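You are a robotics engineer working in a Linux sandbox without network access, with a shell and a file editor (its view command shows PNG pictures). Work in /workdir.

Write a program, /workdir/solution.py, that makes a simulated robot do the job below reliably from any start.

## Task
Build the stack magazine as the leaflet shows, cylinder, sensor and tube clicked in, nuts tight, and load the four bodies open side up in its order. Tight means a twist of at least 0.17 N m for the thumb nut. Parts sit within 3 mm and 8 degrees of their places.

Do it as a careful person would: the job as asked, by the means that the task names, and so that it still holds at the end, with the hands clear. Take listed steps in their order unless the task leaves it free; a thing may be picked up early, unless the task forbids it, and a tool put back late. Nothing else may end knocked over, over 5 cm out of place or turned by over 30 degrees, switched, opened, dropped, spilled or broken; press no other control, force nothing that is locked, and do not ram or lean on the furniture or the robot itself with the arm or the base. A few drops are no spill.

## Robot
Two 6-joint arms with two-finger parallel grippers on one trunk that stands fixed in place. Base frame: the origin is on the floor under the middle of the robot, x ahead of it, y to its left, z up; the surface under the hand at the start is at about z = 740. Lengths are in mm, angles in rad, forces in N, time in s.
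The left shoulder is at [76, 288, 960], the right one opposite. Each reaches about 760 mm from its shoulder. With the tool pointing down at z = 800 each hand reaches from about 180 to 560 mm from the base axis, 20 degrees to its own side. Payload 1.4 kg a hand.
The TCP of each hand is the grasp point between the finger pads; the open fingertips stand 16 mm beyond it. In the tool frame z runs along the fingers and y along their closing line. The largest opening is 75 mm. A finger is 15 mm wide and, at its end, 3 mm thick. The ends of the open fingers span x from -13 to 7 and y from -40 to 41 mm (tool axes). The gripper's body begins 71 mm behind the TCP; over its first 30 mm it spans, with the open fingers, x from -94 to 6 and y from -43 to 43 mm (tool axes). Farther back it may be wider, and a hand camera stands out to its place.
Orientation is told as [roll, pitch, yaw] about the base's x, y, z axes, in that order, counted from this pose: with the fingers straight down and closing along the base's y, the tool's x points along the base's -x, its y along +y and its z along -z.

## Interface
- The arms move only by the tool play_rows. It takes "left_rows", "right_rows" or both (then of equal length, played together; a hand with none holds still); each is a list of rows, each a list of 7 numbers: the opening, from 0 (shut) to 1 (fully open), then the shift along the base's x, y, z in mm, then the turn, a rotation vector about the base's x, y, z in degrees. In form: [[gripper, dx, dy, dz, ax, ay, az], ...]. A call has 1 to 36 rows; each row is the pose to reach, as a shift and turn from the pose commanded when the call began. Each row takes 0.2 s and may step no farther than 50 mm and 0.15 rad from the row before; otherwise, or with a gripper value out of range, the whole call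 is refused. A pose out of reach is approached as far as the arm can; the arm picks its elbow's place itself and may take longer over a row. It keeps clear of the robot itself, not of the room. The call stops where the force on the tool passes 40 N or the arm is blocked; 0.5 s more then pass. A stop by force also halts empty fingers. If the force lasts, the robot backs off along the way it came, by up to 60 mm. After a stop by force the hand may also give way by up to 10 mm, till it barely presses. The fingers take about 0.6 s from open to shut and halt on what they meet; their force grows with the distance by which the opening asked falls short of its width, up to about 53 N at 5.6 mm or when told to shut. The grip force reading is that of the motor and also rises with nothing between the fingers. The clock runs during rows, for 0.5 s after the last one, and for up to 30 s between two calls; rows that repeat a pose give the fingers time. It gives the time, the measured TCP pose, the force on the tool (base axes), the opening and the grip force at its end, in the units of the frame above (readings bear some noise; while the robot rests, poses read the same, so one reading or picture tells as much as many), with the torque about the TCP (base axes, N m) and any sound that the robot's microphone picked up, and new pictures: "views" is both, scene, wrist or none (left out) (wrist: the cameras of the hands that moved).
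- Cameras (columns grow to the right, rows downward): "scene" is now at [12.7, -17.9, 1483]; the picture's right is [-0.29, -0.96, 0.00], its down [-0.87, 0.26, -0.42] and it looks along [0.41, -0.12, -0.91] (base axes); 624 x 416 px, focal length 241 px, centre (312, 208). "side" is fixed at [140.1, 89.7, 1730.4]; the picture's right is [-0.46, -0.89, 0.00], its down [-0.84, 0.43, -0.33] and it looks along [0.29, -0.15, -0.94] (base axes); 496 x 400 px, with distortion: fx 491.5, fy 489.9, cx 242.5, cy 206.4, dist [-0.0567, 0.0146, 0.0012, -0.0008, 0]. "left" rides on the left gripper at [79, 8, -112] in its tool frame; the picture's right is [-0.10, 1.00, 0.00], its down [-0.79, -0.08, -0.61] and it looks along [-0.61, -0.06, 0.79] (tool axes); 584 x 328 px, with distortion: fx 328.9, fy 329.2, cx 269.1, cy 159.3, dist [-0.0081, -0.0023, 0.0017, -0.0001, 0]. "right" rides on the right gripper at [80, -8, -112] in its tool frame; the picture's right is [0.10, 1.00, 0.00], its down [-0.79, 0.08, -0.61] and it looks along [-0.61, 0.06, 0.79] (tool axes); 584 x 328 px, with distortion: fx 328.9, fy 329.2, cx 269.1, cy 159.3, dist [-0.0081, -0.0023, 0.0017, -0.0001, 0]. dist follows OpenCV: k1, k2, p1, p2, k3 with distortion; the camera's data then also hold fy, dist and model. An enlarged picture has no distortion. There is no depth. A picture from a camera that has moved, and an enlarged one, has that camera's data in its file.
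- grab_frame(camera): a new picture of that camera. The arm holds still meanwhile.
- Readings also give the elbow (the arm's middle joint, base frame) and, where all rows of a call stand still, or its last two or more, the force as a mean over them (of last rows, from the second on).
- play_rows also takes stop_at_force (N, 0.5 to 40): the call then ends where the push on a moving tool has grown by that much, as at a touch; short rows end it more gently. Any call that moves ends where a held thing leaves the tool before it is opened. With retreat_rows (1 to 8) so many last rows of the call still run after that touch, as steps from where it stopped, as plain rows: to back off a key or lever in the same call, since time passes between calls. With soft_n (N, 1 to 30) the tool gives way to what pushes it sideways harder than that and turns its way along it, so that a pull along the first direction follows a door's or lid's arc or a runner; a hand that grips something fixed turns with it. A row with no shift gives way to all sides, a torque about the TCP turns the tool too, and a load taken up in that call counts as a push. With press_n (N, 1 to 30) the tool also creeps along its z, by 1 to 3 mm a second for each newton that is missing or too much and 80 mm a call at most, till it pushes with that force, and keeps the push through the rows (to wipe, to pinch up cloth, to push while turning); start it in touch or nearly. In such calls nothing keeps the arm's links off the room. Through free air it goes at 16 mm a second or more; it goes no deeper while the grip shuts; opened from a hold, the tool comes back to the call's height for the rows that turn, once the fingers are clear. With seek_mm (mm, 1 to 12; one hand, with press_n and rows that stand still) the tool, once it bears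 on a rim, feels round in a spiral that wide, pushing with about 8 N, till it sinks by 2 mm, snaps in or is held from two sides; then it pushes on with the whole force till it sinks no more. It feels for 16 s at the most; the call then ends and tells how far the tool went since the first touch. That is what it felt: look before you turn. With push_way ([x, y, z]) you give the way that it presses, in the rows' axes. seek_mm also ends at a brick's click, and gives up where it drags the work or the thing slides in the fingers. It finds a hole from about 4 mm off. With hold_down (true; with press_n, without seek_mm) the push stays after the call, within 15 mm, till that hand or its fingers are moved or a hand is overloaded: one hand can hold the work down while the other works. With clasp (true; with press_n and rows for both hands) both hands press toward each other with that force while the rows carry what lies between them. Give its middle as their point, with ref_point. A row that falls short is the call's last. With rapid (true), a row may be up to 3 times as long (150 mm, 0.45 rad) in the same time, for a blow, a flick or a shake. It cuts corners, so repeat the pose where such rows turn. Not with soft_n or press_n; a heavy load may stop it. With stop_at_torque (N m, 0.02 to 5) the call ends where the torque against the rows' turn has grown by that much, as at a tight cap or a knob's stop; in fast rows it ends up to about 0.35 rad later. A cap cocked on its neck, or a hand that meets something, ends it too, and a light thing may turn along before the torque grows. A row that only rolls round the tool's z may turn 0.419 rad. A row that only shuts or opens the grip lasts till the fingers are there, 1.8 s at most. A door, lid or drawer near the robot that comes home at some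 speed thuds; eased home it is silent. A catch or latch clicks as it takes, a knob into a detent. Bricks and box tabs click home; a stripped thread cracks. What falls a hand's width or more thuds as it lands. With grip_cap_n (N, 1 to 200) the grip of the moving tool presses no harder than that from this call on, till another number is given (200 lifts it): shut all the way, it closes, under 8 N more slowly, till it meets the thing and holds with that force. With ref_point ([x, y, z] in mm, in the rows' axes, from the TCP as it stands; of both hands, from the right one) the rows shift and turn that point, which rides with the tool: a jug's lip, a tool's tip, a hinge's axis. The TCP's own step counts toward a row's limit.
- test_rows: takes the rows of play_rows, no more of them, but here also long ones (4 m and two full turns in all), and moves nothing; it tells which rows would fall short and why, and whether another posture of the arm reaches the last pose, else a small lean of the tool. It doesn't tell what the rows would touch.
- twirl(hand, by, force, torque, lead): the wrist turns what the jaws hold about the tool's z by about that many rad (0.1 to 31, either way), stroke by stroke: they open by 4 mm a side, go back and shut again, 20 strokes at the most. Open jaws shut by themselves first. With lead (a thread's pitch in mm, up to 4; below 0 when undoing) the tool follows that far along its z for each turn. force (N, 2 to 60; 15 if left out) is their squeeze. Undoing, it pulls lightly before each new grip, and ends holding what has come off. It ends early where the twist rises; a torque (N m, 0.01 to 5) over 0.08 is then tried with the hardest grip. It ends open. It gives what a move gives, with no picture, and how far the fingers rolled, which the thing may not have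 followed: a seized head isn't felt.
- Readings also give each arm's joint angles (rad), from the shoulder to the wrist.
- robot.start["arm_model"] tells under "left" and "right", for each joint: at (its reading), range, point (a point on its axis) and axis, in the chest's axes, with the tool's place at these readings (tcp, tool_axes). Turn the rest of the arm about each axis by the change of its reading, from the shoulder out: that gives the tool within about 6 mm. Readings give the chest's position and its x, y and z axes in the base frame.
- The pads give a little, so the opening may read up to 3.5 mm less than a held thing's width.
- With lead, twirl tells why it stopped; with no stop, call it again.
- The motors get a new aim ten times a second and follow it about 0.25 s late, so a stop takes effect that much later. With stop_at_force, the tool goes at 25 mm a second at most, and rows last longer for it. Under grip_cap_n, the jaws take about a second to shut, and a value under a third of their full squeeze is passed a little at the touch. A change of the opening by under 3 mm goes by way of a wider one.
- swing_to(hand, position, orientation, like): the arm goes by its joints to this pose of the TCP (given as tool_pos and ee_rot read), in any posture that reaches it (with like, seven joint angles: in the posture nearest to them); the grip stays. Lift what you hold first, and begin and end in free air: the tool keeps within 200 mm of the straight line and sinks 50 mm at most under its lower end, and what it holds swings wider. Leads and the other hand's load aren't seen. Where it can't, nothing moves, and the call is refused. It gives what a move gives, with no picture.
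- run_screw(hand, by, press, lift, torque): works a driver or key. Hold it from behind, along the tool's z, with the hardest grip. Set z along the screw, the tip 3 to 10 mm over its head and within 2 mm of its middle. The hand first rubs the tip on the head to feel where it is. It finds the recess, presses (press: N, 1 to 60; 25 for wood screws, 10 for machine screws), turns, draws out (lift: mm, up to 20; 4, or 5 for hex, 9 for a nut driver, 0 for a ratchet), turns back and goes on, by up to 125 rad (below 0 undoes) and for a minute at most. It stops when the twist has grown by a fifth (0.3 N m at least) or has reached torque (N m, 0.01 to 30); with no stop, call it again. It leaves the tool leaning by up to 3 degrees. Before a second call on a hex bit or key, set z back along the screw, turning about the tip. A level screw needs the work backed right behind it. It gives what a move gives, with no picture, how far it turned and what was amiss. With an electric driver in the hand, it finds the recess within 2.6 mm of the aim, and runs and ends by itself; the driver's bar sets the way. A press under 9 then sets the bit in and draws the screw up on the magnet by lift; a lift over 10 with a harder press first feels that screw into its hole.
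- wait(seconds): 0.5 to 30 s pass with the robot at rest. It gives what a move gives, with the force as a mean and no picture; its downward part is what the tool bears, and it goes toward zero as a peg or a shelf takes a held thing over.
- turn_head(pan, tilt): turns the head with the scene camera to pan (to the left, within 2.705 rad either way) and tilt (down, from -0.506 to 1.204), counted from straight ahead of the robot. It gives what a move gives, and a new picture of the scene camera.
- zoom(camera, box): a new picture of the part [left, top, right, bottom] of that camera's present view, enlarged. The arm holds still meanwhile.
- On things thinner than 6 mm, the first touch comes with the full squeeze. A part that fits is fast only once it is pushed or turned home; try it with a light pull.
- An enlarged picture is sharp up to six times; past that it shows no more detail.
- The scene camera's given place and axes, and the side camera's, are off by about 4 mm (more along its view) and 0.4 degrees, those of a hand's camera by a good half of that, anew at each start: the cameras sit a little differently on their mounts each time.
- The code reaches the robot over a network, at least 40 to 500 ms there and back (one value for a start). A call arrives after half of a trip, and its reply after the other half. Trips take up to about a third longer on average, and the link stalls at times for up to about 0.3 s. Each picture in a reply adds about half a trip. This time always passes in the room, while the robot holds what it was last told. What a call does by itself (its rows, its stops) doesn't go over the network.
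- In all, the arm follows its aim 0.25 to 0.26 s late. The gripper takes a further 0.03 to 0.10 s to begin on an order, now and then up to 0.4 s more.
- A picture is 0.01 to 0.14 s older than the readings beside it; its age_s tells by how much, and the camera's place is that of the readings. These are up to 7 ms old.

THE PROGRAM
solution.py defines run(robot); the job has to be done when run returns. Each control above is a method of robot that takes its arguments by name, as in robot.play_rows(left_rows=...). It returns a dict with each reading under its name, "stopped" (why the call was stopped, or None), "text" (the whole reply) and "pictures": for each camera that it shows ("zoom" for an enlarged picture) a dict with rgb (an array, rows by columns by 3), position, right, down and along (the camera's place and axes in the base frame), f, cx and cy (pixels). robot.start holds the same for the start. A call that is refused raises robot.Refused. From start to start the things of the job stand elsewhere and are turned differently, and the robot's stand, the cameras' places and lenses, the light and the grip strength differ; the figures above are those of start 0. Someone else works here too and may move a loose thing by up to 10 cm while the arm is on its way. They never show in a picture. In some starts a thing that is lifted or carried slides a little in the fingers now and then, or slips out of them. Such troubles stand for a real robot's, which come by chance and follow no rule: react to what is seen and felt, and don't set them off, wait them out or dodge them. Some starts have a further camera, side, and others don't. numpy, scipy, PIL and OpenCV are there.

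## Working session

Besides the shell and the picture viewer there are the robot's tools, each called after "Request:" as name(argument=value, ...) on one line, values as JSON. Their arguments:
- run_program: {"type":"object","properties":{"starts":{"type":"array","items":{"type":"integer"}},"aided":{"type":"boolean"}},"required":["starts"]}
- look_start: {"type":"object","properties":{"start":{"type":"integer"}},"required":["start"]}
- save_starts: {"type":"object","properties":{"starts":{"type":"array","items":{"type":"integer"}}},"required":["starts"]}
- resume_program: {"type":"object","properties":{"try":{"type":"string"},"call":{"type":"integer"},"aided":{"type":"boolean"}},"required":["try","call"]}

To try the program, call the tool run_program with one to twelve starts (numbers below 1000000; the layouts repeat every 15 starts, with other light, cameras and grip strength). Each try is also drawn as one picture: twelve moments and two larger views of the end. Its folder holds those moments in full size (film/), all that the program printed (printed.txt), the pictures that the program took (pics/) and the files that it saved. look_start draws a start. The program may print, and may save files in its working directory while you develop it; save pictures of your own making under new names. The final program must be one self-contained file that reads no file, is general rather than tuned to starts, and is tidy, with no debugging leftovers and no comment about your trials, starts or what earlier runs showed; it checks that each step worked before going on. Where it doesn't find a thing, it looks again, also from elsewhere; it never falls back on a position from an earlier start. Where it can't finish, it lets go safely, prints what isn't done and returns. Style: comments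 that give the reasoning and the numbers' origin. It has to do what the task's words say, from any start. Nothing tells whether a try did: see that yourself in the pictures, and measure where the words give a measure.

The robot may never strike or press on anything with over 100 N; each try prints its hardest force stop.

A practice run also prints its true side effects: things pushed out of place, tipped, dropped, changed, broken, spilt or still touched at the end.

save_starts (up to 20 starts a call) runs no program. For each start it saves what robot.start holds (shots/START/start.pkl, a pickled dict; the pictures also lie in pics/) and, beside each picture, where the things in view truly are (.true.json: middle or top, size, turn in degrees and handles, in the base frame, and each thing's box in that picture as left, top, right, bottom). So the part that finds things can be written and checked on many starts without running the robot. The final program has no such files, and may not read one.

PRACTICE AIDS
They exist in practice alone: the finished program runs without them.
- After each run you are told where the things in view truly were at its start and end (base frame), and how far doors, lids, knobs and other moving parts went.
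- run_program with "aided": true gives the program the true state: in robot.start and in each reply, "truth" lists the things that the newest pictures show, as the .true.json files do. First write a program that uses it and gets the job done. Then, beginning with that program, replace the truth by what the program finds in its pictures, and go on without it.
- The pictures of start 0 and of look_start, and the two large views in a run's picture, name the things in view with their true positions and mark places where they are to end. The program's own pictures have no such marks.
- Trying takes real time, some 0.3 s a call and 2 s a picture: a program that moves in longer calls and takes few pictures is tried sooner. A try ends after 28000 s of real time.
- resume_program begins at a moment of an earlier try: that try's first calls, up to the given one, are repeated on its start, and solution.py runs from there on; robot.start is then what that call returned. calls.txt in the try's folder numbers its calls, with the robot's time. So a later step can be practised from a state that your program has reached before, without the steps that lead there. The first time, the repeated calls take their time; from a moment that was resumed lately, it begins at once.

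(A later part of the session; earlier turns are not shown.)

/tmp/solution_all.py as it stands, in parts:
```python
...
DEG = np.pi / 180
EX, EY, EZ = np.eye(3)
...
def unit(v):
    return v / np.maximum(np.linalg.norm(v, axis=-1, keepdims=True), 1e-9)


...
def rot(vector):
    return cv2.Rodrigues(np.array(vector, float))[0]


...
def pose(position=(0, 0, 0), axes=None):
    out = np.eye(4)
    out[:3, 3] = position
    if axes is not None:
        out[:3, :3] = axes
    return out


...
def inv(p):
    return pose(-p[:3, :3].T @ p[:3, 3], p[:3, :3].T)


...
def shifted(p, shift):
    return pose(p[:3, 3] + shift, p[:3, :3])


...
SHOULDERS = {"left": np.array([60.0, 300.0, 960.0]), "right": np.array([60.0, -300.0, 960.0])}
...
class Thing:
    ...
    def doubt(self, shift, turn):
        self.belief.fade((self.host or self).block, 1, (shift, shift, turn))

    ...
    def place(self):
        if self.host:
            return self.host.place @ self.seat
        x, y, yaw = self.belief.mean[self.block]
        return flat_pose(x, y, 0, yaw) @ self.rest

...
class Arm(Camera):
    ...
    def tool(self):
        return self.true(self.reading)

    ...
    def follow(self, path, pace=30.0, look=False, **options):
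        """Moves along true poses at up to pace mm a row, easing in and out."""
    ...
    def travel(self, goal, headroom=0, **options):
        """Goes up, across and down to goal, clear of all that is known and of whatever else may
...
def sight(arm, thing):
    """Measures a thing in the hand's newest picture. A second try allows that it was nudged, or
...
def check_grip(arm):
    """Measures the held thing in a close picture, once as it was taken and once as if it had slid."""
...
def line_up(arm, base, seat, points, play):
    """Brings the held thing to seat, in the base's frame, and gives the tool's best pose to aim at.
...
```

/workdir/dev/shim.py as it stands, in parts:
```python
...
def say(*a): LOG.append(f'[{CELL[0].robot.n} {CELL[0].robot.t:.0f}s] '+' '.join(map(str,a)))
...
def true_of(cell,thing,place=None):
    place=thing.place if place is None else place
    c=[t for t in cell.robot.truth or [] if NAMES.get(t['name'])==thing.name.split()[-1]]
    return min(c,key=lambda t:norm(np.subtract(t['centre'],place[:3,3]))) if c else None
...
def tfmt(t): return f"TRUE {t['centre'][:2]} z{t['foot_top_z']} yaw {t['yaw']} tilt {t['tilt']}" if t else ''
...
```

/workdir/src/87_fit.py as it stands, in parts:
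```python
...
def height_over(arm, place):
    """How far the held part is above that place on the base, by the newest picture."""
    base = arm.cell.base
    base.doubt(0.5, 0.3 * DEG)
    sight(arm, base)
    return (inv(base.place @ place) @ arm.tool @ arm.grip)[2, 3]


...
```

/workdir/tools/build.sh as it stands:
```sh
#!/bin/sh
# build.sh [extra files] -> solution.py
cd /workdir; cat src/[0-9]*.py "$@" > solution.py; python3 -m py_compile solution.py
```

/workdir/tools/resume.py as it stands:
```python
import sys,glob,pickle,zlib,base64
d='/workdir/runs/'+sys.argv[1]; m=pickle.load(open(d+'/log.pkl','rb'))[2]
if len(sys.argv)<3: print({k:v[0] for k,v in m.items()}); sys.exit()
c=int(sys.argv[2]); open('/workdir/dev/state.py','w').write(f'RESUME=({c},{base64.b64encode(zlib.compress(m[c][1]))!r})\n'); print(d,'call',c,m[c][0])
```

```bash
cd /workdir; cat src/30_parts*; cat dev/e_tube.py; cat dev/trace.py; cat dev/shim.py
```

```text
# ---------------------------------------------------------------------------
# The parts, measured by fitting these shapes to close pictures from many sides. Each has its
# origin under its middle. Rounded edges make boxes look 0.3 to 0.4 mm smaller all round.
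# ---------------------------------------------------------------------------

STUDS = ((-45.0, 58.0), (-45.0, -58.0))
STUD_TOP = 63.0


def add_pocket(shape, x, y, floor, top):
    """Four 4 mm walls with a lead-in chamfer round the given inner span."""
    for axis, span, ends in ((0, x, y), (1, (y[0] - 4, y[1] + 4), x)):
        for end, way in zip(ends, (-1, 1)):
            shape.prism([(end, floor), (end + 4 * way, floor), (end + 4 * way, top),
                         (end + 1.2 * way, top), (end, top - 1.75)], *span, "black", axis)


def base_shape():
    """+x points to the cylinder's end, +y to the sensor's side."""
    s = Shape(3.0)
    s.box((-121.4, 121.4), (-69.3, 69.3), (1.0, 8.2), "metal")
    s.box((-120, 117.3), (-29, 29), (8.2, 12.7), "metal")
    for way in (-1, 1):
        y = sorted((21.3 * way, 28.7 * way))
        s.box((-73.7, 35.0), y, (12.7, 37.4), "black")
        s.box((-119.85, -73.7), y, (12.7, 19.35), "black")
    for x, y in STUDS:
        s.rod((x, y, 8.2), 29.6, 7.9, "metal")
        s.rod((x, y, 37.8), 24.2, 2.97, "metal")
    s.box((-120, -113.3), (-20.7, 20.7), (12.7, 23.6), "black")
    s.box((31.6, 35.2), (-21.3, 21.3), (12.7, 23.6), "black")
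    s.box((36, 116.7), (-15.45, 15.45), (12.7, 18.45), "metal")
    add_pocket(s, (39.5, 112.3), (-11.4, 11.4), 18.45, 24.75)
    add_pocket(s, (-110.6, -85.6), (37.5, 54.45), 8.2, 15.65)
    s.box((25, 95.1), (-55.1, -41), (8.2, 8.25), "label")
    return s


def pusher_shape():
    s = Shape(1.5)
    s.box((-26.7, 5.9), (-19.75, 19.75), (0.3, 21.6), "white")
    s.box((5.9, 26.8), (-19.8, 19.8), (0.3, 12.8), "white")
    s.bore((18, 0, 4), 8.8, 4.72, "hole")
    return s


def cylinder_shape():
    """The rod points along -x; the pin under its brass end enters the pusher's hole."""
    s = Shape(1.5)
    for x in ((-24.1, -10.7), (33.7, 47.1)):
        s.box(x, (-10.75, 10.75), (0.4, 21.5), "metal")
    for x in (-17.5, 40.5):
        s.rod((x, 0, 21.5), 8.9, 4.5, "metal")
        s.rod((x, 0, 30.4), 1.4, 4.55, "blue")
        s.bore((x, 0, 30.4), 1.4, 3.35, "hole")
    s.rod((-10.7, 0, 11), 44.4, 9.0, "metal", EX)
    s.rod((-37.7, 0, 11), 13.6, 3.0, "metal", EX)
    s.box((-47.3, -37.7), (-4.7, 4.7), (8.4, 14.8), "brass")
    s.rod((-42.5, 0, 2.2), 6.2, 3.35, "metal")
    return s


def sensor_shape():
    """The red window is on the -y face."""
    s = Shape(1.2)
    s.box((-11.7, 11.7), (-7.7, 7.7), (0.4, 33.6), "yellow")
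    s.rod((0, 0, 33.6), 8.0, 3.8, "metal")
    s.box((-6.9, 6.9), (-8.3, -7.7), (16, 30), "red")
    return s


def bridge_shape():
    s = Shape(2.5)
    x, y, cut = 27.85, 69.9, 6.4
    s.prism([(x, y - cut), (x - cut, y), (cut - x, y), (-x, y - cut),
             (-x, cut - y), (cut - x, -y), (x - cut, -y), (x, cut - y)], 0.2, 13.9, "black")
    s.bore((0, 0, 5), 8.9, 24.5, "black")
    s.bore((0, 0, 0.2), 4.9, 21.4, "black")
    for way in (-1, 1):
        s.bore((0, 58 * way, 0.2), 13.7, 3.6, "black")
    return s


def nut_shape():
    s = Shape(1.0)
    for bottom, height, radius in ((1.1, 9.9, 10.95), (11, 1, 10)):  # its edges are chamfered
        s.rod((0, 0, bottom), height, radius, "brass")
        s.bore((0, 0, bottom), height, 3.35, "hole")
    return s


def tube_shape():
    s = Shape(2.0, clear=True)
    s.rod((0, 0, 0), 84, 24, "clear")
    s.bore((0, 0, 0), 84, 21.8, "clear")
    return s


def body_shape(colour):
    s = Shape(1.5)
    s.rod((0, 0, 0.2), 24.7, 20, colour)
    s.bore((0, 0, 4), 20.9, 17.3, "hole")
    s.rod((0, 0, 4), 20.7, 12.4, colour)
    s.bore((0, 0, 4), 20.7, 10.85, "hole")
    return s


class Kind:
    """A kind of part: its shape, how many turns about its upright leave it the same, and its holds.

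    A hold is the point to put the pads on, the line along which they close, the width there and
    a cost. Holds that cost 1 or more serve only to move the part about on the table.
    """

    def __init__(self, shape, symmetry, *holds, tumbles=(EY, 2 * EY)):
        self.shape, self.holds = shape, holds
        self.spins = np.array([flat_pose(0, 0, 0, 2 * np.pi * k / symmetry) for k in range(symmetry)])
        self.height = shape.corners[:, 2].max()
        self.radius = np.linalg.norm(shape.corners[:, :2], axis=1).max()
        # The attitudes in which it can lie, upright first, with its middle over the origin.
        self.rests = [pose()]
        for turn in tumbles:
            axes = rot(np.multiply(turn, np.pi / 2))
            corners = shape.corners @ axes.T
            self.rests.append(pose(-np.r_[corners.mean(0)[:2], corners[:, 2].min()], axes))


ROUND = 18  # round parts are planned for in steps of 20 degrees
BODY_COLOURS = ("purple", "yellow", "teal")
KINDS = {
    # The posts under the studs are the base's only handles that a hand can lean away from.
    "base": Kind(base_shape(), 1, *(((*stud, 24), axis, 16, 0) for stud in STUDS for axis in spokes(EZ, 24)[:12]),
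                 tumbles=()),
    # In the channel there is room for the fingers only on the pusher's high block.
    "pusher": Kind(pusher_shape(), 1, ((-10.4, 0, 20.5), EX, 33, 0), ((0, 0, 8), EX, 54, 1.2),
                   ((-5, 0, 9), EY, 40, 1), tumbles=(EX, -EX, -EY, 2 * EX)),
    "cylinder": Kind(cylinder_shape(), 1, ((40.4, 0, 16), EY, 22, 0), ((-17.4, 0, 16), EY, 22, 0.3),
                     ((11.5, 0, 9), EY, 18, 1), ((-17.5, 0, 28), EX, 9, 4), ((40.5, 0, 28), EX, 9, 4),
                     tumbles=(EX, -EX)),
    "sensor": Kind(sensor_shape(), 1, ((0, 0, 21), EX, 24, 0), ((0, 0, 21), EY, 16, 0.2),
                   tumbles=(EX, -EX, EY, -EY)),
    "bridge": Kind(bridge_shape(), 2, ((0, 0, 8), EX, 56, 0), tumbles=(2 * EX,)),
    "nut": Kind(nut_shape(), ROUND, ((0, 0, 8), EY, 22, 0), tumbles=(EY,)),
    "tube": Kind(tube_shape(), ROUND, ((0, 0, 40), EY, 48, 0), tumbles=(EY,)),
    # The fingers don't fit into the tube, so they leave a body's lower half free.
    **{colour + " body": Kind(body_shape(colour), ROUND, ((0, 0, 20), EY, 40, 0), ((0, 0, 10), EY, 40, 1))
       for colour in BODY_COLOURS},
}


class Seat:
    """Where a part belongs in the base's frame.

    It meets its guides depth mm higher up, and goes in if it lies within play mm there. The hand
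    may lean by so many degrees while it brings it.
    """

    def __init__(self, name, position, depth, play, lean):
        self.name, self.pose, self.depth, self.play, self.lean = name, pose(position), depth, play, lean * DEG
        self.holds = [hold for hold in KINDS[name].holds if hold[3] < 1]
        self.spins = KINDS[name].spins
        self.clicks = name in ("cylinder", "sensor", "tube")
        self.part = None  # the thing that has been brought here
        self.done = False


def seats_for(colours):
    """The leaflet's steps 2 to 11, with bodies of these colours.

    A nut's seat is where its thread begins, a body's is where the hand lets it fall.
    """
    seats = [Seat("pusher", (2.5, 0, 12.5), 25, 0.8, 35), Seat("cylinder", (64.4, 0, 18.45), 6.3, 0.6, 25),
             Seat("sensor", (-98.1, 46, 8.2), 7.5, 0.6, 25), Seat("bridge", (-45, 0, 38), 25, 0.5, 30),
             *(Seat("nut", (*stud, 58), 5, 0.5, 0) for stud in STUDS), Seat("tube", (-45, 0, 42.3), 9.6, 0.6, 25),
             *(Seat(colour + " body", (-45, 0, 116.3), 10, 0.8, 35) for colour in colours)]
    # A body tips toward one finger as they part. The first one, which has to pass between the
    # channel's walls, may only tip along the channel, or its edge can catch on one of them.
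    seats[7].spins = seats[7].spins[np.abs(seats[7].spins[:, 0, 1]) > 0.85]
    return seats
def insert(arm, seat, place):
    base, thing = arm.cell.base, arm.held
    points = np.zeros((1, 3))
    arm.travel(base.place @ shifted(place, (seat.depth + 12) * EZ) @ inv(arm.grip), look=True)
    arm.clicked=False
    A=((-6, 4.5, 9), (-6, -10, 9), (-3,-10,9),(0,-10,9),(2,-10,9),(4.5, -11, 9), (3.5, -12, 5), (0.5, -11.5, 0))
    for steps,sign,along,across in [(A,1,0,0),(A,-1,0,0),(A,1,0,1.5)]:
        check_grip(arm); sight(arm, base)
        side = (inv(base.place) @ arm.tool)[:3, 1]
        above = shifted(place, along * np.cross(side, EZ) + across * side + (seat.depth + 3) * EZ)
        aim = line_up(arm, base, above, points, 0.8)
        bottom, axis = (aim @ arm.grip)[:3, 3], sign*unit(aim[:3, 1] * [1, 1, 0])
        say('>>>',along,across,sign); F=pose(axes=np.c_[np.cross(axis,EZ),axis,EZ]); origin=arm.reading
        for ahead,up,tip in steps:
            goal=arm.reading_for(pose(bottom + ahead * np.cross(axis, EZ) + up * EZ, rot(tip * DEG * axis)) @ pose(-bottom) @ aim)
            s,t=gap(origin,goal); n=int(max(s,100*t)/1.5)+2
            arm.play_poses([between(origin,goal,min(k/n,1)) for k in range(1,n+2)],origin,views='wrist'); origin=goal
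            base.doubt(0.5,0.3*DEG); sight(arm,base); p=arm.tool@arm.grip; b=(base.place@place)[:3,3]
            say('   cmd',ahead,up+3,tip,'is',((p[:3,3]-b-9.6*EZ)@F[:3,:3]).round(1),'tip',(p[:3,2]@F[:3,:3])[:2]/DEG,'F',np.array(arm.reply[arm.name+'_wrist_force'])@F[:3,:3],tfmt(true_of(arm.cell,thing,base.place@place)))
        h=height_over(arm,place)
        arm.follow([shifted(arm.tool,(seat.depth+8-h)*EZ)],pace=2,look=True)
    raise Enough
class Enough(BaseException): pass
def _wrap(name,before=None,after=None,owner=None):
    old=getattr(owner,name) if owner else globals()[name]
    def new(*a,**k):
        s=before and before(*a,**k)
        r=old(*a,**k)
        if after: after(r,s,*a,**k)
        return r
    setattr(owner,name,new) if owner else globals().__setitem__(name,new)
def _d(m): return f"{m.thing.name}:{m.arm.name[0]} lean {tilt_of(m.thing.place@m.hold@pose(axes=DOWN))/DEG:.0f}/{tilt_of(m.goal@m.hold@pose(axes=DOWN))/DEG:.0f} w{m.width} cost {m.cost:.1f} from {m.thing.place[:2,3].round()} to {m.goal[:2,3].round()} {yaw_of(m.goal)/DEG:.0f}"
def _now(arm,seat): return stepf(pose(axes=seat[:3,:3])@inv(arm.cell.base.place@seat)@arm.tool@arm.grip@pose(axes=seat[:3,:3].T))
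def _fit(f,s,cam,views,thing,*a,**k):
    if thing.host and thing.name.endswith('body'): say(f'    stack {thing.name} sup {f.support:.2f} z {(inv(thing.host.place)@cam.eye(views)[0]@f.place)[2,3]:.1f}') if f.support>0.45 else 0
    elif f.support<0.6 or cam.name!='scene' and norm(pose_step(inv(f.guess)@f.place)[:3])>4: say(f'    fit {cam.name} {thing.name} sup {f.support:.2f} innov {stepf(inv(f.guess)@f.place)}')
_wrap('fit',after=_fit,owner=Camera)
_wrap('find_fingers',after=lambda r,s,arm:say('fingers',r,stepf(inv(arm.given_mount)@arm.mount)),owner=Arm)
_wrap('look_at_held',after=lambda f,s,arm,v,d=1:(f.support<0.6 or d==1) and say(f'    held {arm.held.name} d{d} sup {f.support:.2f} {stepf(arm.mount@f.place@inv(arm.taken))} w {arm.width}'),owner=Arm)
_wrap('height_over',after=lambda h,s,arm,place:say('    at',_now(arm,place),'F',arm.reply[arm.name+'_wrist_force']))
_wrap('line_up',lambda arm,*a:arm.cell.robot.n,lambda r,n,arm,base,seat,*a:say('    lined in',arm.cell.robot.n-n,_now(arm,seat)))
_wrap('turn_nut',after=lambda t,s,arm,nut,turns,**o:(arm.reply['stopped'] or not o) and say(f'    nut h {nut.seat[2,3]:.2f} rows {len(turns)} twist {t} {(arm.reply["stopped"] or "")[:30]}'))
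_wrap('search',after=lambda r,s,scene,thing,rest:r[0]>0.55 and say(f'  search {scene.camera.name} {thing.name} {r[0]:.2f}',fmt(r[1])))
_wrap('learn_room',after=lambda r,s,scene:say('room',CELL[0].table_front,CELL[0].wall,fmt(CELL[0].easel[0][1]),[x.name[0] for x in CELL[0].seats[7:]]))
_wrap('plan_step',lambda cell,seat:checkpoint(cell,'plan '+seat.name),lambda r,s,cell,seat:say('=====' if r[1] else '-- stop',_d(r[0])))
_wrap('plan_drag',lambda cell:checkpoint(cell,'plan drag'),lambda r,s,cell:say('-- drag',r and _d(r),'base',fmt(cell.base.place),tfmt(true_of(cell,cell.base))))
_wrap('plan_aside',after=lambda r,s,*a:say('-- aside',_d(r)))
_wrap('take',lambda arm,*a:arm.cell.robot.n,lambda r,n,arm,thing,*a:say('  took',thing.name,'in',arm.cell.robot.n-n,'w',arm.width,'gf',arm.reply[arm.name+'_gripper_force']))
_wrap('seated',after=lambda r,s,arm,thing,*a:thing.name!='nut' and say('  seated',stepf(inv(thing.seat)@r[0]),f'{r[1]:.2f}',tfmt(true_of(arm.cell,thing))))
_wrap('find_window',lambda c,t:t.place,lambda r,p,c,t:say('  window',stepf(inv(p)@t.place)))
_wrap('let_go',lambda arm:checkpoint(arm.cell,'let go') if arm.name=='left' else 0)
_wrap('confirm_body',lambda cell,seat:checkpoint(cell,'confirm body'))
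_wrap('tighten',lambda arm,yaws,nut:checkpoint(arm.cell,'tighten'))
_wrap('inspect',after=lambda r,s,cell,t:say('  inspect',t.name,'LOST'*t.lost,fmt(t.place),tfmt(true_of(cell,t))))
_wrap('set_aside',lambda arm:say('  set aside',arm.held.name))
_wrap('reach_nut',after=lambda r,s,cell,nut,h:say('  nut arm',r[0].name,[len(arc_round(a,nut)) for a in cell.arms]))
_wrap('push_to_stop',after=lambda r,s,arm:say('    pushed to',stepf(inv(arm.cell.base.place)@arm.tool@arm.grip),arm.reply[arm.name+'_wrist_force']))
_wrap('ease',after=lambda r,s,arm:say('    eased',arm.reply[arm.name+'_wrist_force']),owner=Arm)
_trouble=Trouble.__init__
def _tr(self,msg):
    _trouble(self,msg); say('!!!!! TROUBLE',msg,'<',' '.join(f.name for f in traceback.extract_stack()[-6:-1]))
Trouble.__init__=_tr
_Cell=Cell.__init__
def _ci(self,robot):
    CELL[:]=[self]
    if not RESUME: _Cell(self,robot)
    if RESUME:
        old,_=restore(robot); self.__dict__.update(old.__dict__)
        for c in self.arms+[self.head]: c.cell=self
        if 'fixtures' in self.__dict__: self.easel=self.__dict__.pop('fixtures')[:1]
        for s,n in zip(self.seats,seats_for(['purple','yellow','teal','purple'])): s.spins,s.holds=n.spins,n.holds
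        Arm.find_fingers=lambda arm:True
Cell.__init__=_ci
_survey=survey
def survey(cell,*a,**k):
    if RESUME and not hasattr(survey,'once'): survey.once=1; return
    _survey(cell,*a,**k)
    for t in cell.things:
        q=true_of(cell,t)
        if not t.host and (t.lost or q and (norm(np.subtract(q['centre'][:2],t.corners.mean(0)[:2]))>22 or abs(q['tilt']-tilt_of(t.place)/DEG)>10)): say('  SURVEY?',t.name,'LOST'*t.lost,fmt(t.place),tfmt(q))
    if STOP_AFTER=='survey':
        find_window(cell,cell.loose('sensor')[0])
        for t in cell.things: say('  =',t.name,'LOST'*t.lost,fmt(t.place),tfmt(true_of(cell,t)))
        raise Enough
_run=run
def run(robot):
    robot=Shim(robot)
    try: _run(robot)
    except Enough: pass
    except Exception: print(traceback.format_exc()[-900:]); LOG.append(traceback.format_exc())
    robot.save(); print('calls',robot.n,'t',robot.t)


# ======================= development shim (not part of the final program) =======================
import pickle, time, traceback, io, base64, zlib
np.set_printoptions(suppress=True, precision=2, linewidth=200)
NAMES={'magazine base':'base','pusher block':'pusher','tube bridge':'bridge','feed cylinder':'cylinder','light sensor':'sensor','thumb nut':'nut','stack tube':'tube','wide-bore cylinder body':'body'}
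RESUME=None; STOP_AFTER=None; LOG=[]; CELL=[]
def say(*a): LOG.append(f'[{CELL[0].robot.n} {CELL[0].robot.t:.0f}s] '+' '.join(map(str,a)))
def _pack(r):
    r=dict(r); r['pictures']={k:{**p,'rgb':cv2.imencode('.jpg',np.ascontiguousarray(p['rgb']),[cv2.IMWRITE_JPEG_QUALITY,97,cv2.IMWRITE_JPEG_SAMPLING_FACTOR,cv2.IMWRITE_JPEG_SAMPLING_FACTOR_444])[1]} for k,p in r.get('pictures',{}).items()}; return r
class Shim:
    def __init__(s,robot):
        s.r=robot; s.start=robot.start; s.Refused=robot.Refused; s.log=[]; s.truth=robot.start.get('truth'); s.t=0; s.n=RESUME[0] if RESUME else 0; s.marks={}
    def __getattr__(s,name):
        def f(**k):
            try: r=getattr(s.r,name)(**k)
            except s.Refused as e: say("!!!!! REFUSED",e,"<"," ".join(f.name for f in traceback.extract_stack()[-7:-1])); raise
            s.n+=1
            s.log.append((name,k,_pack(r))); s.t=r.get('t',s.t)
            if r.get('truth'): s.truth=r['truth']
            for key in r:
                if 'out of reach' in key: say('   ~',key[:5],r[key][:150])
            if r.get('heard') or (r.get('stopped') and 'stop_at_torque' not in k): say('   ~',r.get('heard') or '',r.get('stopped') or '')
            return r
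        return f
    def save(s):
        pickle.dump((s.start,s.log,s.marks),open("log.pkl","wb")); open('trace.txt','w').write('\n'.join(LOG)+'\n')
def true_of(cell,thing,place=None):
    place=thing.place if place is None else place
    c=[t for t in cell.robot.truth or [] if NAMES.get(t['name'])==thing.name.split()[-1]]
    return min(c,key=lambda t:norm(np.subtract(t['centre'],place[:3,3]))) if c else None
def fmt(p): return f'{p[:3,3].round(1)} yaw {yaw_of(p)/DEG:.1f} tilt {tilt_of(p)/DEG:.1f}'
def tfmt(t): return f"TRUE {t['centre'][:2]} z{t['foot_top_z']} yaw {t['yaw']} tilt {t['tilt']}" if t else ''
def stepf(p): s=pose_step(p); return f'{s[:3].round(1)} {(s[3:]/DEG).round(1)}'
class _P(pickle.Pickler):
    def persistent_id(s,o):
        if isinstance(o,Shim): return ('robot',)
        if isinstance(o,View): return ('view',)
        if isinstance(o,dict) and 'pictures' in o: return ('reply',)
        if isinstance(o,type) and globals().get(o.__name__) is o: return ('cls',o.__name__)
        if isinstance(o,(Kind,Shape)):
            for n,k in KINDS.items():
                if o is k: return ('kind',n)
                if o is k.shape: return ('shape',n)
def _loads(b,robot):
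    class U(pickle.Unpickler):
        def persistent_load(s,p):
            return {'robot':lambda:robot,'view':lambda:None,'reply':lambda:None,'cls':lambda:globals()[p[1]],'kind':lambda:KINDS[p[1]],'shape':lambda:KINDS[p[1]].shape}[p[0]]()
    return U(io.BytesIO(b)).load()
def checkpoint(cell,tag,obj=None):
    f=io.BytesIO(); _P(f).dump((cell,obj)); cell.robot.marks[cell.robot.n]=(tag,f.getvalue())
def restore(robot):
    n,b=RESUME; cell,obj=_loads(zlib.decompress(base64.b64decode(b)),robot)
    for a in cell.arms: a.take(robot.start)
    for c in cell.arms+[cell.head]: c.frame()
    return cell,obj
```

```bash
cd /workdir; cat src/90_survey*; cat tools/lib.py
```

```text
# ---------------------------------------------------------------------------
# The survey: what lies where on the table, and what the leaflet asks for.
# ---------------------------------------------------------------------------

# How each material differs from the table round it, as mean and deviation: in the logarithm of
# its brightness, of red over green and of blue over green. Shadows hardly change the last two.
LOOKS = {
    "table": ((-0.08, 0.2), (0, 0.012), (0, 0.011)), "white": ((0, 0.25), (0, 0.012), (0.031, 0.011)),
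    "metal": ((-0.25, 0.35), (-0.04, 0.025), (0.1, 0.03)), "black": ((-1.6, 0.4), (-0.04, 0.04), (0.14, 0.06)),
    "yellow": ((-0.8, 0.5), (0.17, 0.05), (-1.1, 0.35)), "brass": ((-0.65, 0.3), (0.09, 0.03), (-0.39, 0.08)),
    "blue": ((-0.65, 0.2), (-0.35, 0.13), (0.55, 0.13)), "red": ((-0.85, 0.35), (0.42, 0.15), (-0.08, 0.16)),
    "purple": ((-1.1, 0.5), (0.37, 0.15), (0.75, 0.25)), "teal": ((-1.1, 0.5), (-0.9, 0.35), (0.04, 0.04)),
    "clear": ((-0.45, 0.2), (-0.27, 0.08), (0.26, 0.09)),
}
LEAST_MATCH, SURE_MATCH = 0.6, 0.78  # shares of a thing's picture that look as expected


class Scene:
    """A picture of the table, with the chance of each material at every second pixel."""

    def __init__(self, camera, view):
        self.camera, self.view, self.eye = camera, view, camera.eye(view)[0]
        self.grid = np.stack(np.meshgrid(*(np.arange(0.0, n, 2) for n in view.size)), -1)
        self.ground = self.on_level(self.grid, TABLE_Z)
        r, g, b = np.moveaxis(np.log(cv2.GaussianBlur(view.rgb, (0, 0), 1.0)[::2, ::2] + 8), -1, 0)
        looks = np.stack([(r + g + b) / 3, r - g, b - g], -1)
        # The table fills most of the middle. From there a smooth fit follows the light across it.
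        u, v = np.moveaxis(self.grid / view.size - 0.5, -1, 0)
        terms = np.stack([u ** 0, u, v, u * u, u * v, v * v], -1)
        self.claimed = np.isfinite(cast(camera.own_items(), view.rays(self.grid).reshape(-1, 3))[0]).reshape(u.shape)
        x, y = np.moveaxis(self.ground[..., :2], -1, 0)
        middle = ~self.claimed & (x > (camera.cell.table_front or 350)) & (x < 640) & (np.abs(y) < 400)
        if middle.mean() < 0.02:
            raise Trouble("the picture shows too little of the table")
        rest = looks - np.median(looks[middle], 0)
        for region in (middle, x < 800, x < 800):
            bare = region & ~self.claimed & (np.abs(rest) < (0.25, 0.018, 0.018)).all(-1)
            rest = looks - terms @ np.linalg.lstsq(terms[bare][::7], looks[bare][::7], rcond=None)[0]
        self.chances = np.zeros((len(MATERIALS), *u.shape), np.float32)
        for name, look in LOOKS.items():
            mean, deviation = np.transpose(look)
            square = (((rest - mean) / deviation) ** 2).sum(-1)
            self.chances[MATERIALS.index(name)] = (1 + square / 8) ** -6 / deviation.prod() ** 0.5
        self.chances /= self.chances.sum(0) + 0.2  # the rest is for what looks like none of them
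        self.chances[LABEL] = self.chances[METAL]  # they have the same hue
        self.chances[HOLE] = np.clip(-0.5 - rest[..., 0], 0, 1)  # dark, of any hue
        # Pixels on an edge are mixed, so each counts half as the best of its neighbours.
        self.chances = (self.chances + ndimage.maximum_filter(self.chances, (1, 3, 3))) / 2

    def on_level(self, pixels, z):
        rays = self.view.rays(pixels) @ self.eye[:3, :3].T
        return self.eye[:3, 3] + rays * (z - self.eye[2, 3]) / np.minimum(rays[..., 2:], -0.01)

    def pixels(self, points):
        return self.view.project(apply(inv(self.eye), points))

    def chance(self, points, materials):
        """The chance that these points show those materials; under even where they can't be seen."""
        pixels = self.pixels(points)
        x, y = np.moveaxis(np.rint(np.clip(pixels, 0, self.view.size - 2) / 2).astype(int), -1, 0)
        return np.where(self.view.inside(pixels) & ~self.claimed[y, x], self.chances[materials, y, x], 0.45)

    def claim(self, points, materials):
        """Notes that these materials, within the outline of the points, are accounted for."""
        hull = np.zeros(self.claimed.shape, np.uint8)
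        cv2.fillConvexPoly(hull, np.int32(outline_of(self.pixels(points)) / 2), 1)
        self.claimed |= ndimage.binary_dilation(hull, iterations=2) & (self.chances[materials].sum(0) > 0.2)

    def claim_thing(self, thing):
        parts = self.camera.cell.parts_of(thing)
        self.claim(np.concatenate([apply(thing.place @ p, shape.corners) for shape, p in parts]), materials_of(parts))

    def blobs(self, materials, size, height, count):
        """The spots on the table that most look like a patch of these materials, size mm across."""
        scale = self.view.f[0] / 2 / np.median(np.linalg.norm(self.ground - self.eye[:3, 3], axis=-1))
        cell, (x, y) = self.camera.cell, np.moveaxis(self.ground[..., :2], -1, 0)
        free = ~self.claimed & (x > cell.table_front) & (x < 900) & (y > -600) & (y < cell.wall)
        blob = cv2.GaussianBlur(self.chances[materials].sum(0) * free, (0, 0), size * scale / 4)
        blob *= cv2.blur(np.maximum(self.chances[TABLE], self.claimed), (int(2 * size * scale),) * 2)  # not on the robot
        peaks = (blob == ndimage.maximum_filter(blob, int(size * scale / 2) + 3)) & (blob > 0.05)
        best = self.grid[peaks][np.argsort(-blob[peaks])[:count]]
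        return self.on_level(best, TABLE_Z + height / 2) - height / 2 * EZ

    def template(self, parts, place):
        """What should show on a thing at place and in a 5 mm rim round it: points in its frame,
        their materials, and weights that give small marks a say. parts are its shapes and poses."""
        corners = np.concatenate([apply(place @ p, shape.corners) for shape, p in parts])
        pixels = self.pixels(corners)
        rim = 5 * self.view.f[0] / norm(place[:3, 3] - self.eye[:3, 3])
        low, high = pixels.min(0) - rim, pixels.max(0) + rim
        pitch = np.sqrt((high - low).prod() / 900)
        grid = np.stack(np.meshgrid(*(np.arange(a, b, pitch) for a, b in zip(low, high))), -1)
        rays = self.view.rays(grid).reshape(-1, 3)
        depth, _, materials = cast([(shape, inv(self.eye) @ place @ p) for shape, p in parts], rays)
        hit = np.isfinite(depth)
        points = self.on_level(grid, TABLE_Z).reshape(-1, 3)
        points[hit] = apply(self.eye, rays[hit] * depth[hit, None])
        keep = (ndimage.distance_transform_edt(~hit.reshape(grid.shape[:2])) <= max(rim / pitch, 1)).ravel()
        weights = np.bincount(materials[keep])[materials[keep]] ** -0.4
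        return apply(inv(place), points[keep]), materials[keep], weights / weights.sum()

    def match(self, template, place, reach=0.0):
        """The best match of a template within reach of place: the share that fits, and the pose."""
        points, materials, weights = template
        steps = np.array(list(itertools.product(np.linspace(-1, 1, 7), repeat=2)))
        for span in (reach, reach / 3, reach / 9):
            shifts = np.insert(steps * span, 2, 0, 1)
            shares = self.chance(apply(place, points) + shifts[:, None], materials) @ weights
            place = shifted(place, shifts[shares.argmax()])
        return shares.max(), place


def best_match(matches):
    return max(matches, key=lambda match: match[0], default=(0.0, None))


def find_table(scene):
    """The x of the table's front edge and the y of the wall at its left end."""
    xs, ys = np.arange(200, 950, 2), np.arange(-300, 620, 2)
    bare = scene.chance(np.stack(np.meshgrid(xs, ys, [TABLE_Z]), -1)[:, :, 0], TABLE) > 0.6
    return xs[np.argmax(bare[ys < 300].mean(0) > 0.3)], ys[bare[:, xs > 550].mean(1) > 0.1].max(initial=400)


def on_leaflet(right, up):
    """A point of the A3 leaflet, from the middle of its lower edge; it leans back by 30 degrees."""
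    return right, up * np.cos(60 * DEG), up * np.sin(60 * DEG)


def in_step(step, left, down):
    """A point of a step's box, from its top right corner. The boxes are 80 by 87.3 mm, five in a row."""
    row, column = divmod(step - 1, 5)
    return on_leaflet(80 * column - 120 - left, 269 - 87.3 * row - down)


def read_leaflet(scene):
    """The leaflet's pose and the colours of the bodies in its steps 8 to 11; None if it can't be read."""
    marks = [(on_leaflet(right, up), "white") for right in range(-205, 206, 41) for up in (6, 291)]
    marks += [(on_leaflet(right, up), "white") for right in (-205, 205) for up in range(30, 290, 30)]
    marks += [((right, -out, 0), "table") for right in range(-205, 206, 41) for out in (8, 20)]
    marks += [(on_leaflet(right, up), "table") for right in (-230, -217, 217, 230) for up in (20, 50, 80)]
    for step, (left, down) in itertools.product(range(1, 12), ((21, 3), (24, 3), (21, 6), (24, 6))):
        marks += [(in_step(step, left, down), "metal"), (in_step(step, left + 10, down), "white")]  # the pale blue inset
    marks += [(in_step(4, 10, 9), "yellow"), (in_step(6, 10, 9), "brass")] * 4
    points, materials = np.array([mark[0] for mark in marks]), np.array([MATERIALS.index(mark[1]) for mark in marks])
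    template = points, materials, np.full(len(marks), 1 / len(marks))
    starts = itertools.product(range(560, 900, 30), range(-240, 241, 30), np.arange(-125, -54, 5) * DEG)
    starts = np.array([flat_pose(x, y, TABLE_Z, yaw) for x, y, yaw in starts])
    starts = starts[np.argsort(-scene.chance(apply(starts, points), materials).mean(1))[:25]]
    share, place = best_match(scene.match(template, start @ flat_pose(0, 0, 0, turn * DEG), 18)
                              for start in starts for turn in (-1.7, 0, 1.7))
    share, place = best_match(scene.match(template, place @ flat_pose(0, 0, 0, turn * DEG), 6) for turn in np.arange(-4, 4.1, 0.5))
    # A body fills about half of these 18 mm squares.
    icons = [[in_step(step, left, down) for left in range(1, 20, 2) for down in range(0, 19, 2)] for step in (8, 9, 10, 11)]
    votes = np.array([scene.chance(apply(place, icons), MATERIALS.index(colour)).mean(1) for colour in BODY_COLOURS])
    if share < LEAST_MATCH or votes.max(0).min() < 0.2:
        return None
    return place, [BODY_COLOURS[k] for k in votes.argmax(0)]


def easel_shape():
    """The leaflet's stand, as steps that hem it in with 5 mm to spare."""
    s = Shape(500)
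    for k in range(8):
        s.box((-215, 215), (19 * k - 5, 200), (0, 33.5 * (k + 1)), "white")
    return s


def materials_of(parts):
    return list({solid.material for shape, _ in parts for solid in shape.solids})


def search(scene, thing, rest):
    """The best match for a thing in that attitude anywhere in a scene: its share and its pose."""
    parts, kind = scene.camera.cell.parts_of(thing), thing.kind
    size = max(1.5 * kind.radius, kind.height)
    yaws = np.arange(0, 2 * np.pi / (len(kind.spins) if abs(rest[2, 2]) > 0.9 else 1) - 0.01, 20 * DEG)
    places = [flat_pose(*spot, yaw) @ rest for spot in scene.blobs(materials_of(parts), size, kind.height, 5) for yaw in yaws]
    matches = sorted((scene.match(scene.template(parts, place), place, 0.3 * size) for place in places), key=lambda m: -m[0])
    places = [pose(place[:3, 3], rot(turn * DEG * EZ) @ place[:3, :3]) for _, place in matches[:3] for turn in range(-12, 13, 4)]
    return best_match(scene.match(scene.template(parts, place), place, 4) for place in places)


def locate(scene, thing, matches):
    """Measures a thing at the best of these matches, if its edges bear that out too."""
    fits = []
    for share, place in matches:
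        if share > LEAST_MATCH:
            # The place is as unsure as the camera's own, but in this picture it is right to a few mm.
            thing.lay(place, 25, 15 * DEG)
            fit = scene.camera.fit(scene.view, thing, doubt=7)
            if fit.support > LEAST_SUPPORT:
                odds = 0 if place[2, 2] > 0.9 else 0.08 if thing.suspect else 0.25  # against its having tumbled
                fits.append((share + fit.support / 2 - odds, place, fit))
    thing.lost = True
    if fits:
        _, place, fit = best_match(fits)
        thing.lay(place, 25, 15 * DEG)
        scene.camera.believe(fit)
        scene.claim_thing(thing)


def locate_lost(scene):
    """Seeks the lost things in a scene. Large ones come first, as they hold likenesses of small
    ones. Those that match less well when upright come last, and may have tumbled."""
    cell = scene.camera.cell
    for shape, place in cell.easel:
        scene.claim(apply(place, shape.corners), np.arange(1, len(MATERIALS)))
    unsure = []
    for thing in sorted((t for t in cell.things if not t.host), key=lambda t: (t.lost, -t.kind.radius)):
        if not thing.lost:
            scene.claim_thing(thing)
            continue
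        match = search(scene, thing, pose())
        locate(scene, thing, [match] if match[0] > SURE_MATCH or thing is cell.base else [])
        unsure += [(match[0], thing)] * thing.lost
    for _, thing in sorted(unsure, key=lambda pair: -pair[0]):
        locate(scene, thing, [search(scene, thing, rest) for rest in thing.kind.rests])


def learn_room(scene):
    """Notes the table's bounds and the leaflet, and from that the parts to look for."""
    cell, leaflet = scene.camera.cell, read_leaflet(scene)
    if not leaflet:
        raise Trouble("the leaflet can't be read")
    cell.table_front, cell.wall = find_table(scene)
    cell.easel = [(easel_shape(), leaflet[0])]
    cell.seats = seats_for(leaflet[1])
    cell.things = [Thing(cell.belief, name) for name in ("base", *(seat.name for seat in cell.seats))]
    cell.base = cell.things[0]


def survey(cell, pan):
    """Finds all loose things anew. What the head doesn't see, the hands look for from close by."""
    for arm in cell.arms:
        arm.park()
    scene = Scene(cell.head, cell.head.mosaic(pan))
    if not cell.seats:
        learn_room(scene)
    for thing in cell.things:
        thing.lost = not thing.host
    locate_lost(scene)
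    calibrate(cell)
    for thing in cell.loose():
        if thing.suspect or tilt_of(thing.place) > 0.5:
            inspect(cell, thing)
    for y, x in itertools.product((300, 100, -130, -360), (cell.table_front + 90, 560)):
        if any(thing.lost for thing in cell.things):
            arm = cell.arms[y < 0]
            arm.travel(arm.vantage(np.array([x, y, TABLE_Z]), 0, 170), look=True)
            locate_lost(Scene(arm, arm.view))


def inspect(cell, thing):
    """Tells from close by how a thing lies; from the head, some attitudes look much alike."""
    arm = look_at(cell, thing)
    scene = Scene(arm, arm.view)
    for other in cell.things:
        if other is not thing and not (other.lost or other.host):
            scene.claim_thing(other)
    locate(scene, thing, [search(scene, thing, rest) for rest in thing.kind.rests])
    thing.suspect = thing.lost


def calibrate(cell):
    """Shows the base to each hand from three sides, which tells most of the arm's errors."""
    for arm in cell.arms:
        if not arm.calibrated and not cell.base.lost:
            for roll, height in ((0, 150), (1.2, 130), (-1.2, 130)):
                arm.travel(arm.vantage(cell.base.place[:3, 3], roll, height), look=True)
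                if arm.mount is arm.given_mount:
                    arm.find_fingers()
                sight(arm, cell.base)
            arm.calibrated = True


def find_window(cell, sensor):
    """Tells the sensor's front from its back, by a hand's picture of one of its broad sides."""
    middle = apply(sensor.place, (0, 0, 21))
    eyes = np.concatenate([middle + radius * spokes(EZ, 16) + 170 * EZ for radius in (130, 200, 270)])
    arm = look_from(cell, eyes[np.abs(unit(eyes - middle) @ sensor.place[:3, 1]) > 0.4], middle)
    sight(arm, sensor)
    place = inv(arm.eye(arm.view)[0]) @ sensor.place
    side = np.sign(inv(place)[1, 3])
    patches = [[(x, 8 * side, middle + z) for x in (-3, 0, 3) for z in (-3, 0, 3)] for middle in (23, 9)]
    r, g, b = np.log(np.median(arm.view.sample(arm.view.project(apply(place, patches))), 1) + 8).T
    bluer = (b - g)[0] - (b - g)[1]  # about 1 for the window against the yellow below it
    if (r - b).min() < 0.2 or 0.25 < bluer < 0.5:
        raise Trouble("the sensor's window can't be made out")
    if (bluer > 0.4) == (side > 0):
        sensor.rest = sensor.rest @ flat_pose(0, 0, 0, np.pi)
import glob,os,pickle,sys
import numpy as np
np.set_printoptions(suppress=True,precision=2,linewidth=170)
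_src=''.join(open(f).read() for f in sorted(glob.glob('/workdir/src/[0-9]*.py')))
exec(compile(_src,'solution_all','exec'))
open('/tmp/solution_all.py','w').write(_src)
def loadlog(n):
    return pickle.load(open(glob.glob(f'/workdir/runs/{n:03d}_*/log.pkl')[0],'rb'))
def bright(rgb,g=0.6): return ((np.clip(rgb,0,255)/255.)**g*255).astype('u1')[...,::-1].copy()
def draw(view,items,sc=2,g=0.6,crop=False,others=()):
    im=cv2.resize(bright(view.rgb,g),None,fx=sc,fy=sc,interpolation=cv2.INTER_CUBIC); allp=[]
    for k,(sh,pl) in enumerate(items):
        p=Probes(view,sh,pl,[it for j,it in enumerate(items) if j!=k]+list(others))
        for u,s in zip(p.pixels,p.signed):
            c=(u+0.5)*sc-0.5
            cv2.circle(im,(int(c[0]*16),int(c[1]*16)),14,(0,0,255) if s else (0,200,0),-1,cv2.LINE_AA,4)
        allp.append(p.pixels)
    if crop:
        a=np.concatenate(allp)
        if len(a):
            lo=np.maximum((a.min(0)-15)*sc,0).astype(int); hi=((a.max(0)+15)*sc).astype(int)
            im=im[lo[1]:hi[1],lo[0]:hi[0]]
    return im
def tile(ims,cols,f='/tmp/a.png',w=None):
    if w: ims=[cv2.resize(i,None,fx=min(w[0]/i.shape[1],w[1]/i.shape[0]),fy=min(w[0]/i.shape[1],w[1]/i.shape[0]),interpolation=cv2.INTER_AREA) for i in ims]
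    W=max(i.shape[1] for i in ims); H=max(i.shape[0] for i in ims)
    M=np.zeros((H*((len(ims)+cols-1)//cols),W*cols,3),'u1')
    for k,i in enumerate(ims): M[k//cols*H:k//cols*H+i.shape[0],k%cols*W:k%cols*W+i.shape[1]]=i
    cv2.imwrite(f,M)
def truth_pose(t):
    return flat_pose(t['centre'][0],t['centre'][1],t['foot_top_z'][0],t['yaw']*DEG)
def opened(d):
    d=glob.glob(f'/workdir/runs/{int(d):03d}_*')[0] if str(d).isdigit() else '/workdir/runs/'+d
    start,log,marks=pickle.load(open(d+'/log.pkl','rb'))
    total=len(open(d+'/calls.txt').read().strip().split('\n')); off=total-len(log)
    return start,{off+1+k:e for k,e in enumerate(log)},marks
_opened=opened
def opened(d):
    start,log,marks=_opened(d)
    for n,k,r in log.values():
        for p in r.get('pictures',{}).values():
            if p['rgb'].ndim<3: p['rgb']=cv2.imdecode(p['rgb'],1)
    return start,log,marks
import io
class Stub: pass
def cell_at(start,marks,call):
    robot=Stub(); robot.start=start
    class U(pickle.Unpickler):
        def persistent_load(s,p):
            return {'robot':lambda:robot,'view':lambda:None,'reply':lambda:None,'cls':lambda:globals()[p[1]],'kind':lambda:KINDS[p[1]],'shape':lambda:KINDS[p[1]].shape}[p[0]]()
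    cell=U(io.BytesIO(marks[max(k for k in marks if k<=call)][1])).load()[0]
    for a in cell.arms: a.__dict__.setdefault('mishaps',[])
    return cell
def arm_at(cell,log,call):
    r=log[call][2]; arm=[a for a in cell.arms if a.name in r['pictures']][0]
    for a in cell.arms: a.take(r)
    arm.view=View(r['pictures'][arm.name]); arm.reading=arm.view.pose@inv(arm.given_mount); cell.belief.fade(arm.rest,0,arm.REST); return arm
def stepf(p): s=pose_step(p); return f'{s[:3].round(1)} {(s[3:]/DEG).round(1)}'
def fmt(p): return f'{p[:3,3].round(1)} yaw {yaw_of(p)/DEG:.1f} tilt {tilt_of(p)/DEG:.1f}'
def drawfit(fit,sc=2,g=0.6):
    im=cv2.resize(bright(fit.view.rgb,g),None,fx=sc,fy=sc,interpolation=cv2.INTER_CUBIC); p=fit.probes(fit.place,4)
    for u,s in zip(p.pixels,p.signed):
        c=(u+0.5)*sc-0.5; cv2.circle(im,(int(c[0]*16),int(c[1]*16)),14,(0,0,255) if s else (0,200,0),-1,cv2.LINE_AA,4)
    return im
def mosaic_at(log,call):
    t=[log[call+1+k][2]['pictures']['zoom'] for k in range(9)]
    return View({**t[0],'rgb':np.vstack([np.hstack([x['rgb'] for x in t[3*j:3*j+3]]) for j in range(3)])})
```

```bash
cd /workdir; cat > dev/e_tube.py <<'EOF'
def insert(arm, seat, place):
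    base, thing = arm.cell.base, arm.held
    points = np.zeros((1, 3))
    arm.travel(base.place @ shifted(place, (seat.depth + 12) * EZ) @ inv(arm.grip), look=True)
    arm.clicked=False
    A=((-4, 3, 9), (-4, -3.5, 9), (7,-4.5,9),(7,-10,9),(4.5, -11, 5), (0.5, -11.5, 0))
    for steps,sign,along,across,dz in [(A,s,a,c,z) for a,c,z in ((0,0,0),(2,0,0),(-2,0,0),(0,2,0),(0,-2,0),(0,0,1.2),(0,0,-1.2)) for s in (1,-1)]:
        check_grip(arm); sight(arm, base)
        side = (inv(base.place) @ arm.tool)[:3, 1]
        above = shifted(place, along * np.cross(side, EZ) + across * side + (seat.depth + 3+dz) * EZ)
        aim = line_up(arm, base, above, points, 0.9)
        bottom, axis = (aim @ arm.grip)[:3, 3], sign*unit(aim[:3, 1] * [1, 1, 0])
        F=pose(axes=np.c_[np.cross(axis,EZ),axis,EZ])
        arm.follow([pose(bottom + ahead * np.cross(axis, EZ) + up * EZ, rot(tip * DEG * axis)) @ pose(-bottom) @ aim for ahead,up,tip in steps],pace=1.6,look=True)
        base.doubt(1.5,0.5*DEG); sight(arm,base); p=arm.tool@arm.grip; b=(base.place@place)[:3,3]
        say('>>>',along,across,dz,sign,'is',((p[:3,3]-b-9.6*EZ)@F[:3,:3]).round(1),'tip',(p[:3,2]@F[:3,:3])[:2]/DEG,'F',np.array(arm.reply[arm.name+'_wrist_force'])@F[:3,:3],'out',F[:3,0]@unit(bottom-SHOULDERS[arm.name]),tfmt(true_of(arm.cell,thing,base.place@place)),tfmt(true_of(arm.cell,base)))
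        if arm.clicked: say('clicked'); break
        h=height_over(arm,place)
        arm.follow([shifted(arm.tool,(seat.depth+10-h)*EZ)],pace=2,look=True)
    raise Enough
EOF
python3 tools/resume.py 032_start57 486; tools/build.sh dev/shim.py dev/state.py dev/e_tube.py dev/trace.py
```

```text
/workdir/runs/032_start57 call 486 plan tube
```

Request:
resume_program(try="032_start57", call=486, aided=true)

```text
start 57: the program ran to its end; ended at 1272 s after 23 calls; force stops 0; side effects: mg tube is still touched; picture: runs/037_start57/film.png
truly, at the start (base frame, mm): magazine base middle [483.0, 30.0, 771.0], turned -85.0 degrees; pusher block middle [423.0, 243.0, 751.0], turned 59.0 degrees; tube bridge middle [338.0, 41.0, 747.0], turned -1.0 degrees; wide-bore cylinder body middle [431.0, -196.0, 752.0], turned -133.0 degrees; wide-bore cylinder body middle [383.0, -368.0, 752.0], turned -110.0 degrees; wide-bore cylinder body middle [497.0, -297.0, 752.0], turned -51.0 degrees; wide-bore cylinder body middle [347.0, -207.0, 752.0], turned 20.0 degrees; feed cylinder middle [597.0, -8.0, 756.0], turned -87.0 degrees; light sensor middle [297.0, -66.0, 761.0], turned 60.0 degrees; thumb nut middle [270.0, 43.0, 746.0], turned 175.0 degrees; thumb nut middle [363.0, -293.0, 746.0], turned -108.0 degrees; stack tube middle [580.0, -178.0, 782.0], turned -159.0 degrees
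truly, at the end (base frame, mm): magazine base middle [428.0, -11.0, 771.0], turned -49.0 degrees; pusher block middle [430.0, -13.0, 763.0], turned -48.0 degrees; tube bridge middle [399.0, 23.0, 785.0], turned 132.0 degrees; wide-bore cylinder body middle [431.0, -196.0, 752.0], turned -133.0 degrees; wide-bore cylinder body middle [383.0, -368.0, 752.0], turned -110.0 degrees; wide-bore cylinder body middle [497.0, -297.0, 752.0], turned -51.0 degrees; wide-bore cylinder body middle [347.0, -207.0, 752.0], turned 20.0 degrees; feed cylinder middle [471.0, -59.0, 774.0], turned -48.0 degrees; light sensor middle [398.0, 93.0, 769.0], turned -49.0 degrees; thumb nut middle [442.0, 61.0, 798.0], turned -102.0 degrees; thumb nut middle [355.0, -16.0, 798.0], turned 73.0 degrees; stack tube middle [399.0, 23.0, 824.0], turned 3.0 degrees; magazine leaflet middle [761.0, 63.0, 873.0], turned -85.0 degrees
calls 509 t 1271.7
```

```bash
cd /workdir; cat runs/037_start57/trace.txt | cut -c1-300
```

```text
[489 0s] ===== tube:r lean 10/10 w48 cost 1.1 from [ 581. -178.] to [397.  21.] 172
[496 1207s]   took tube in 7 w 46.7 gf 57.9
[499 1217s]     held tube d1 sup 0.84 [-0.1 -0.   0.1] [-0.2 -0.  -0. ] w 46.7
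[499 1217s]     fit right base sup 0.57 innov [0.5 1.7 0.1] [ 0.   0.1 -0.4]
[500 1223s]     fit right base sup 0.60 innov [ 1.3 -0.2 -0.1] [-0.   0.  -0.1]
[500 1223s]     lined in 1 [-0.7  0.5 -1.2] [-0.2  0.  -0.1]
[503 1242s]     fit right base sup 0.60 innov [-1.1 -0.1 -0.1] [-0.   0.1  0. ]
[503 1242s] >>> 0 0 0 1 is [-0.1  0.2 -7.6] tip [0.43 0.07] F [ 1.92 -3.49  0.8 ] out -0.34323988870951383 TRUE [400.0, 22.0] z[783.0, 868.0] yaw 3.0 tilt 1 TRUE [428.0, -11.0] z[740.0, 803.0] yaw -49.0 tilt 0
[503 1242s]     fit right base sup 0.60 innov [-0.1 -0.  -0. ] [-0.   0.1 -0. ]
[503 1242s]     at [0.  0.2 2. ] [0.1 0.4 0.2] F [-2.5, -3.1, 0.8]
[505 1248s]     held tube d1 sup 0.84 [-0.1 -0.   0.1] [-0.2  0.  -0. ] w 46.7
[505 1248s]     fit right base sup 0.58 innov [0.2 0.3 0.3] [-0.  0.  0.]
[506 1253s]     fit right base sup 0.59 innov [0.5 0.1 0.3] [ 0. -0. -0.]
[506 1253s]     lined in 1 [-0.7 -0.4  1.3] [-0.1  0.   0.2]
[509 1272s]    ~ snap 
[509 1272s] >>> 0 0 0 -1 is [-1.  -0.2 -9.5] tip [1.3  0.09] F [ 2.5   1.35 -0.7 ] out 0.3438837256419725 TRUE [399.0, 23.0] z[782.0, 866.0] yaw 3.0 tilt 0 TRUE [428.0, -11.0] z[740.0, 803.0] yaw -49.0 tilt 0
[509 1272s] clicked
```

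```bash
cd /workdir; sed -i 's/A=((-4, 3, 9).*/A=((-4, 3, 9), (-4, -3.5, 9), (7,-4.5,9),(7,-8.5,9),(4.5, -9, 5), (0.5, -8.5, 0))/; s/for a,c,z in ((0,0,0),/for a,c,z in (/' dev/e_tube.py; tools/build.sh dev/shim.py dev/state.py dev/e_tube.py dev/trace.py
```

```text
(no output)
```

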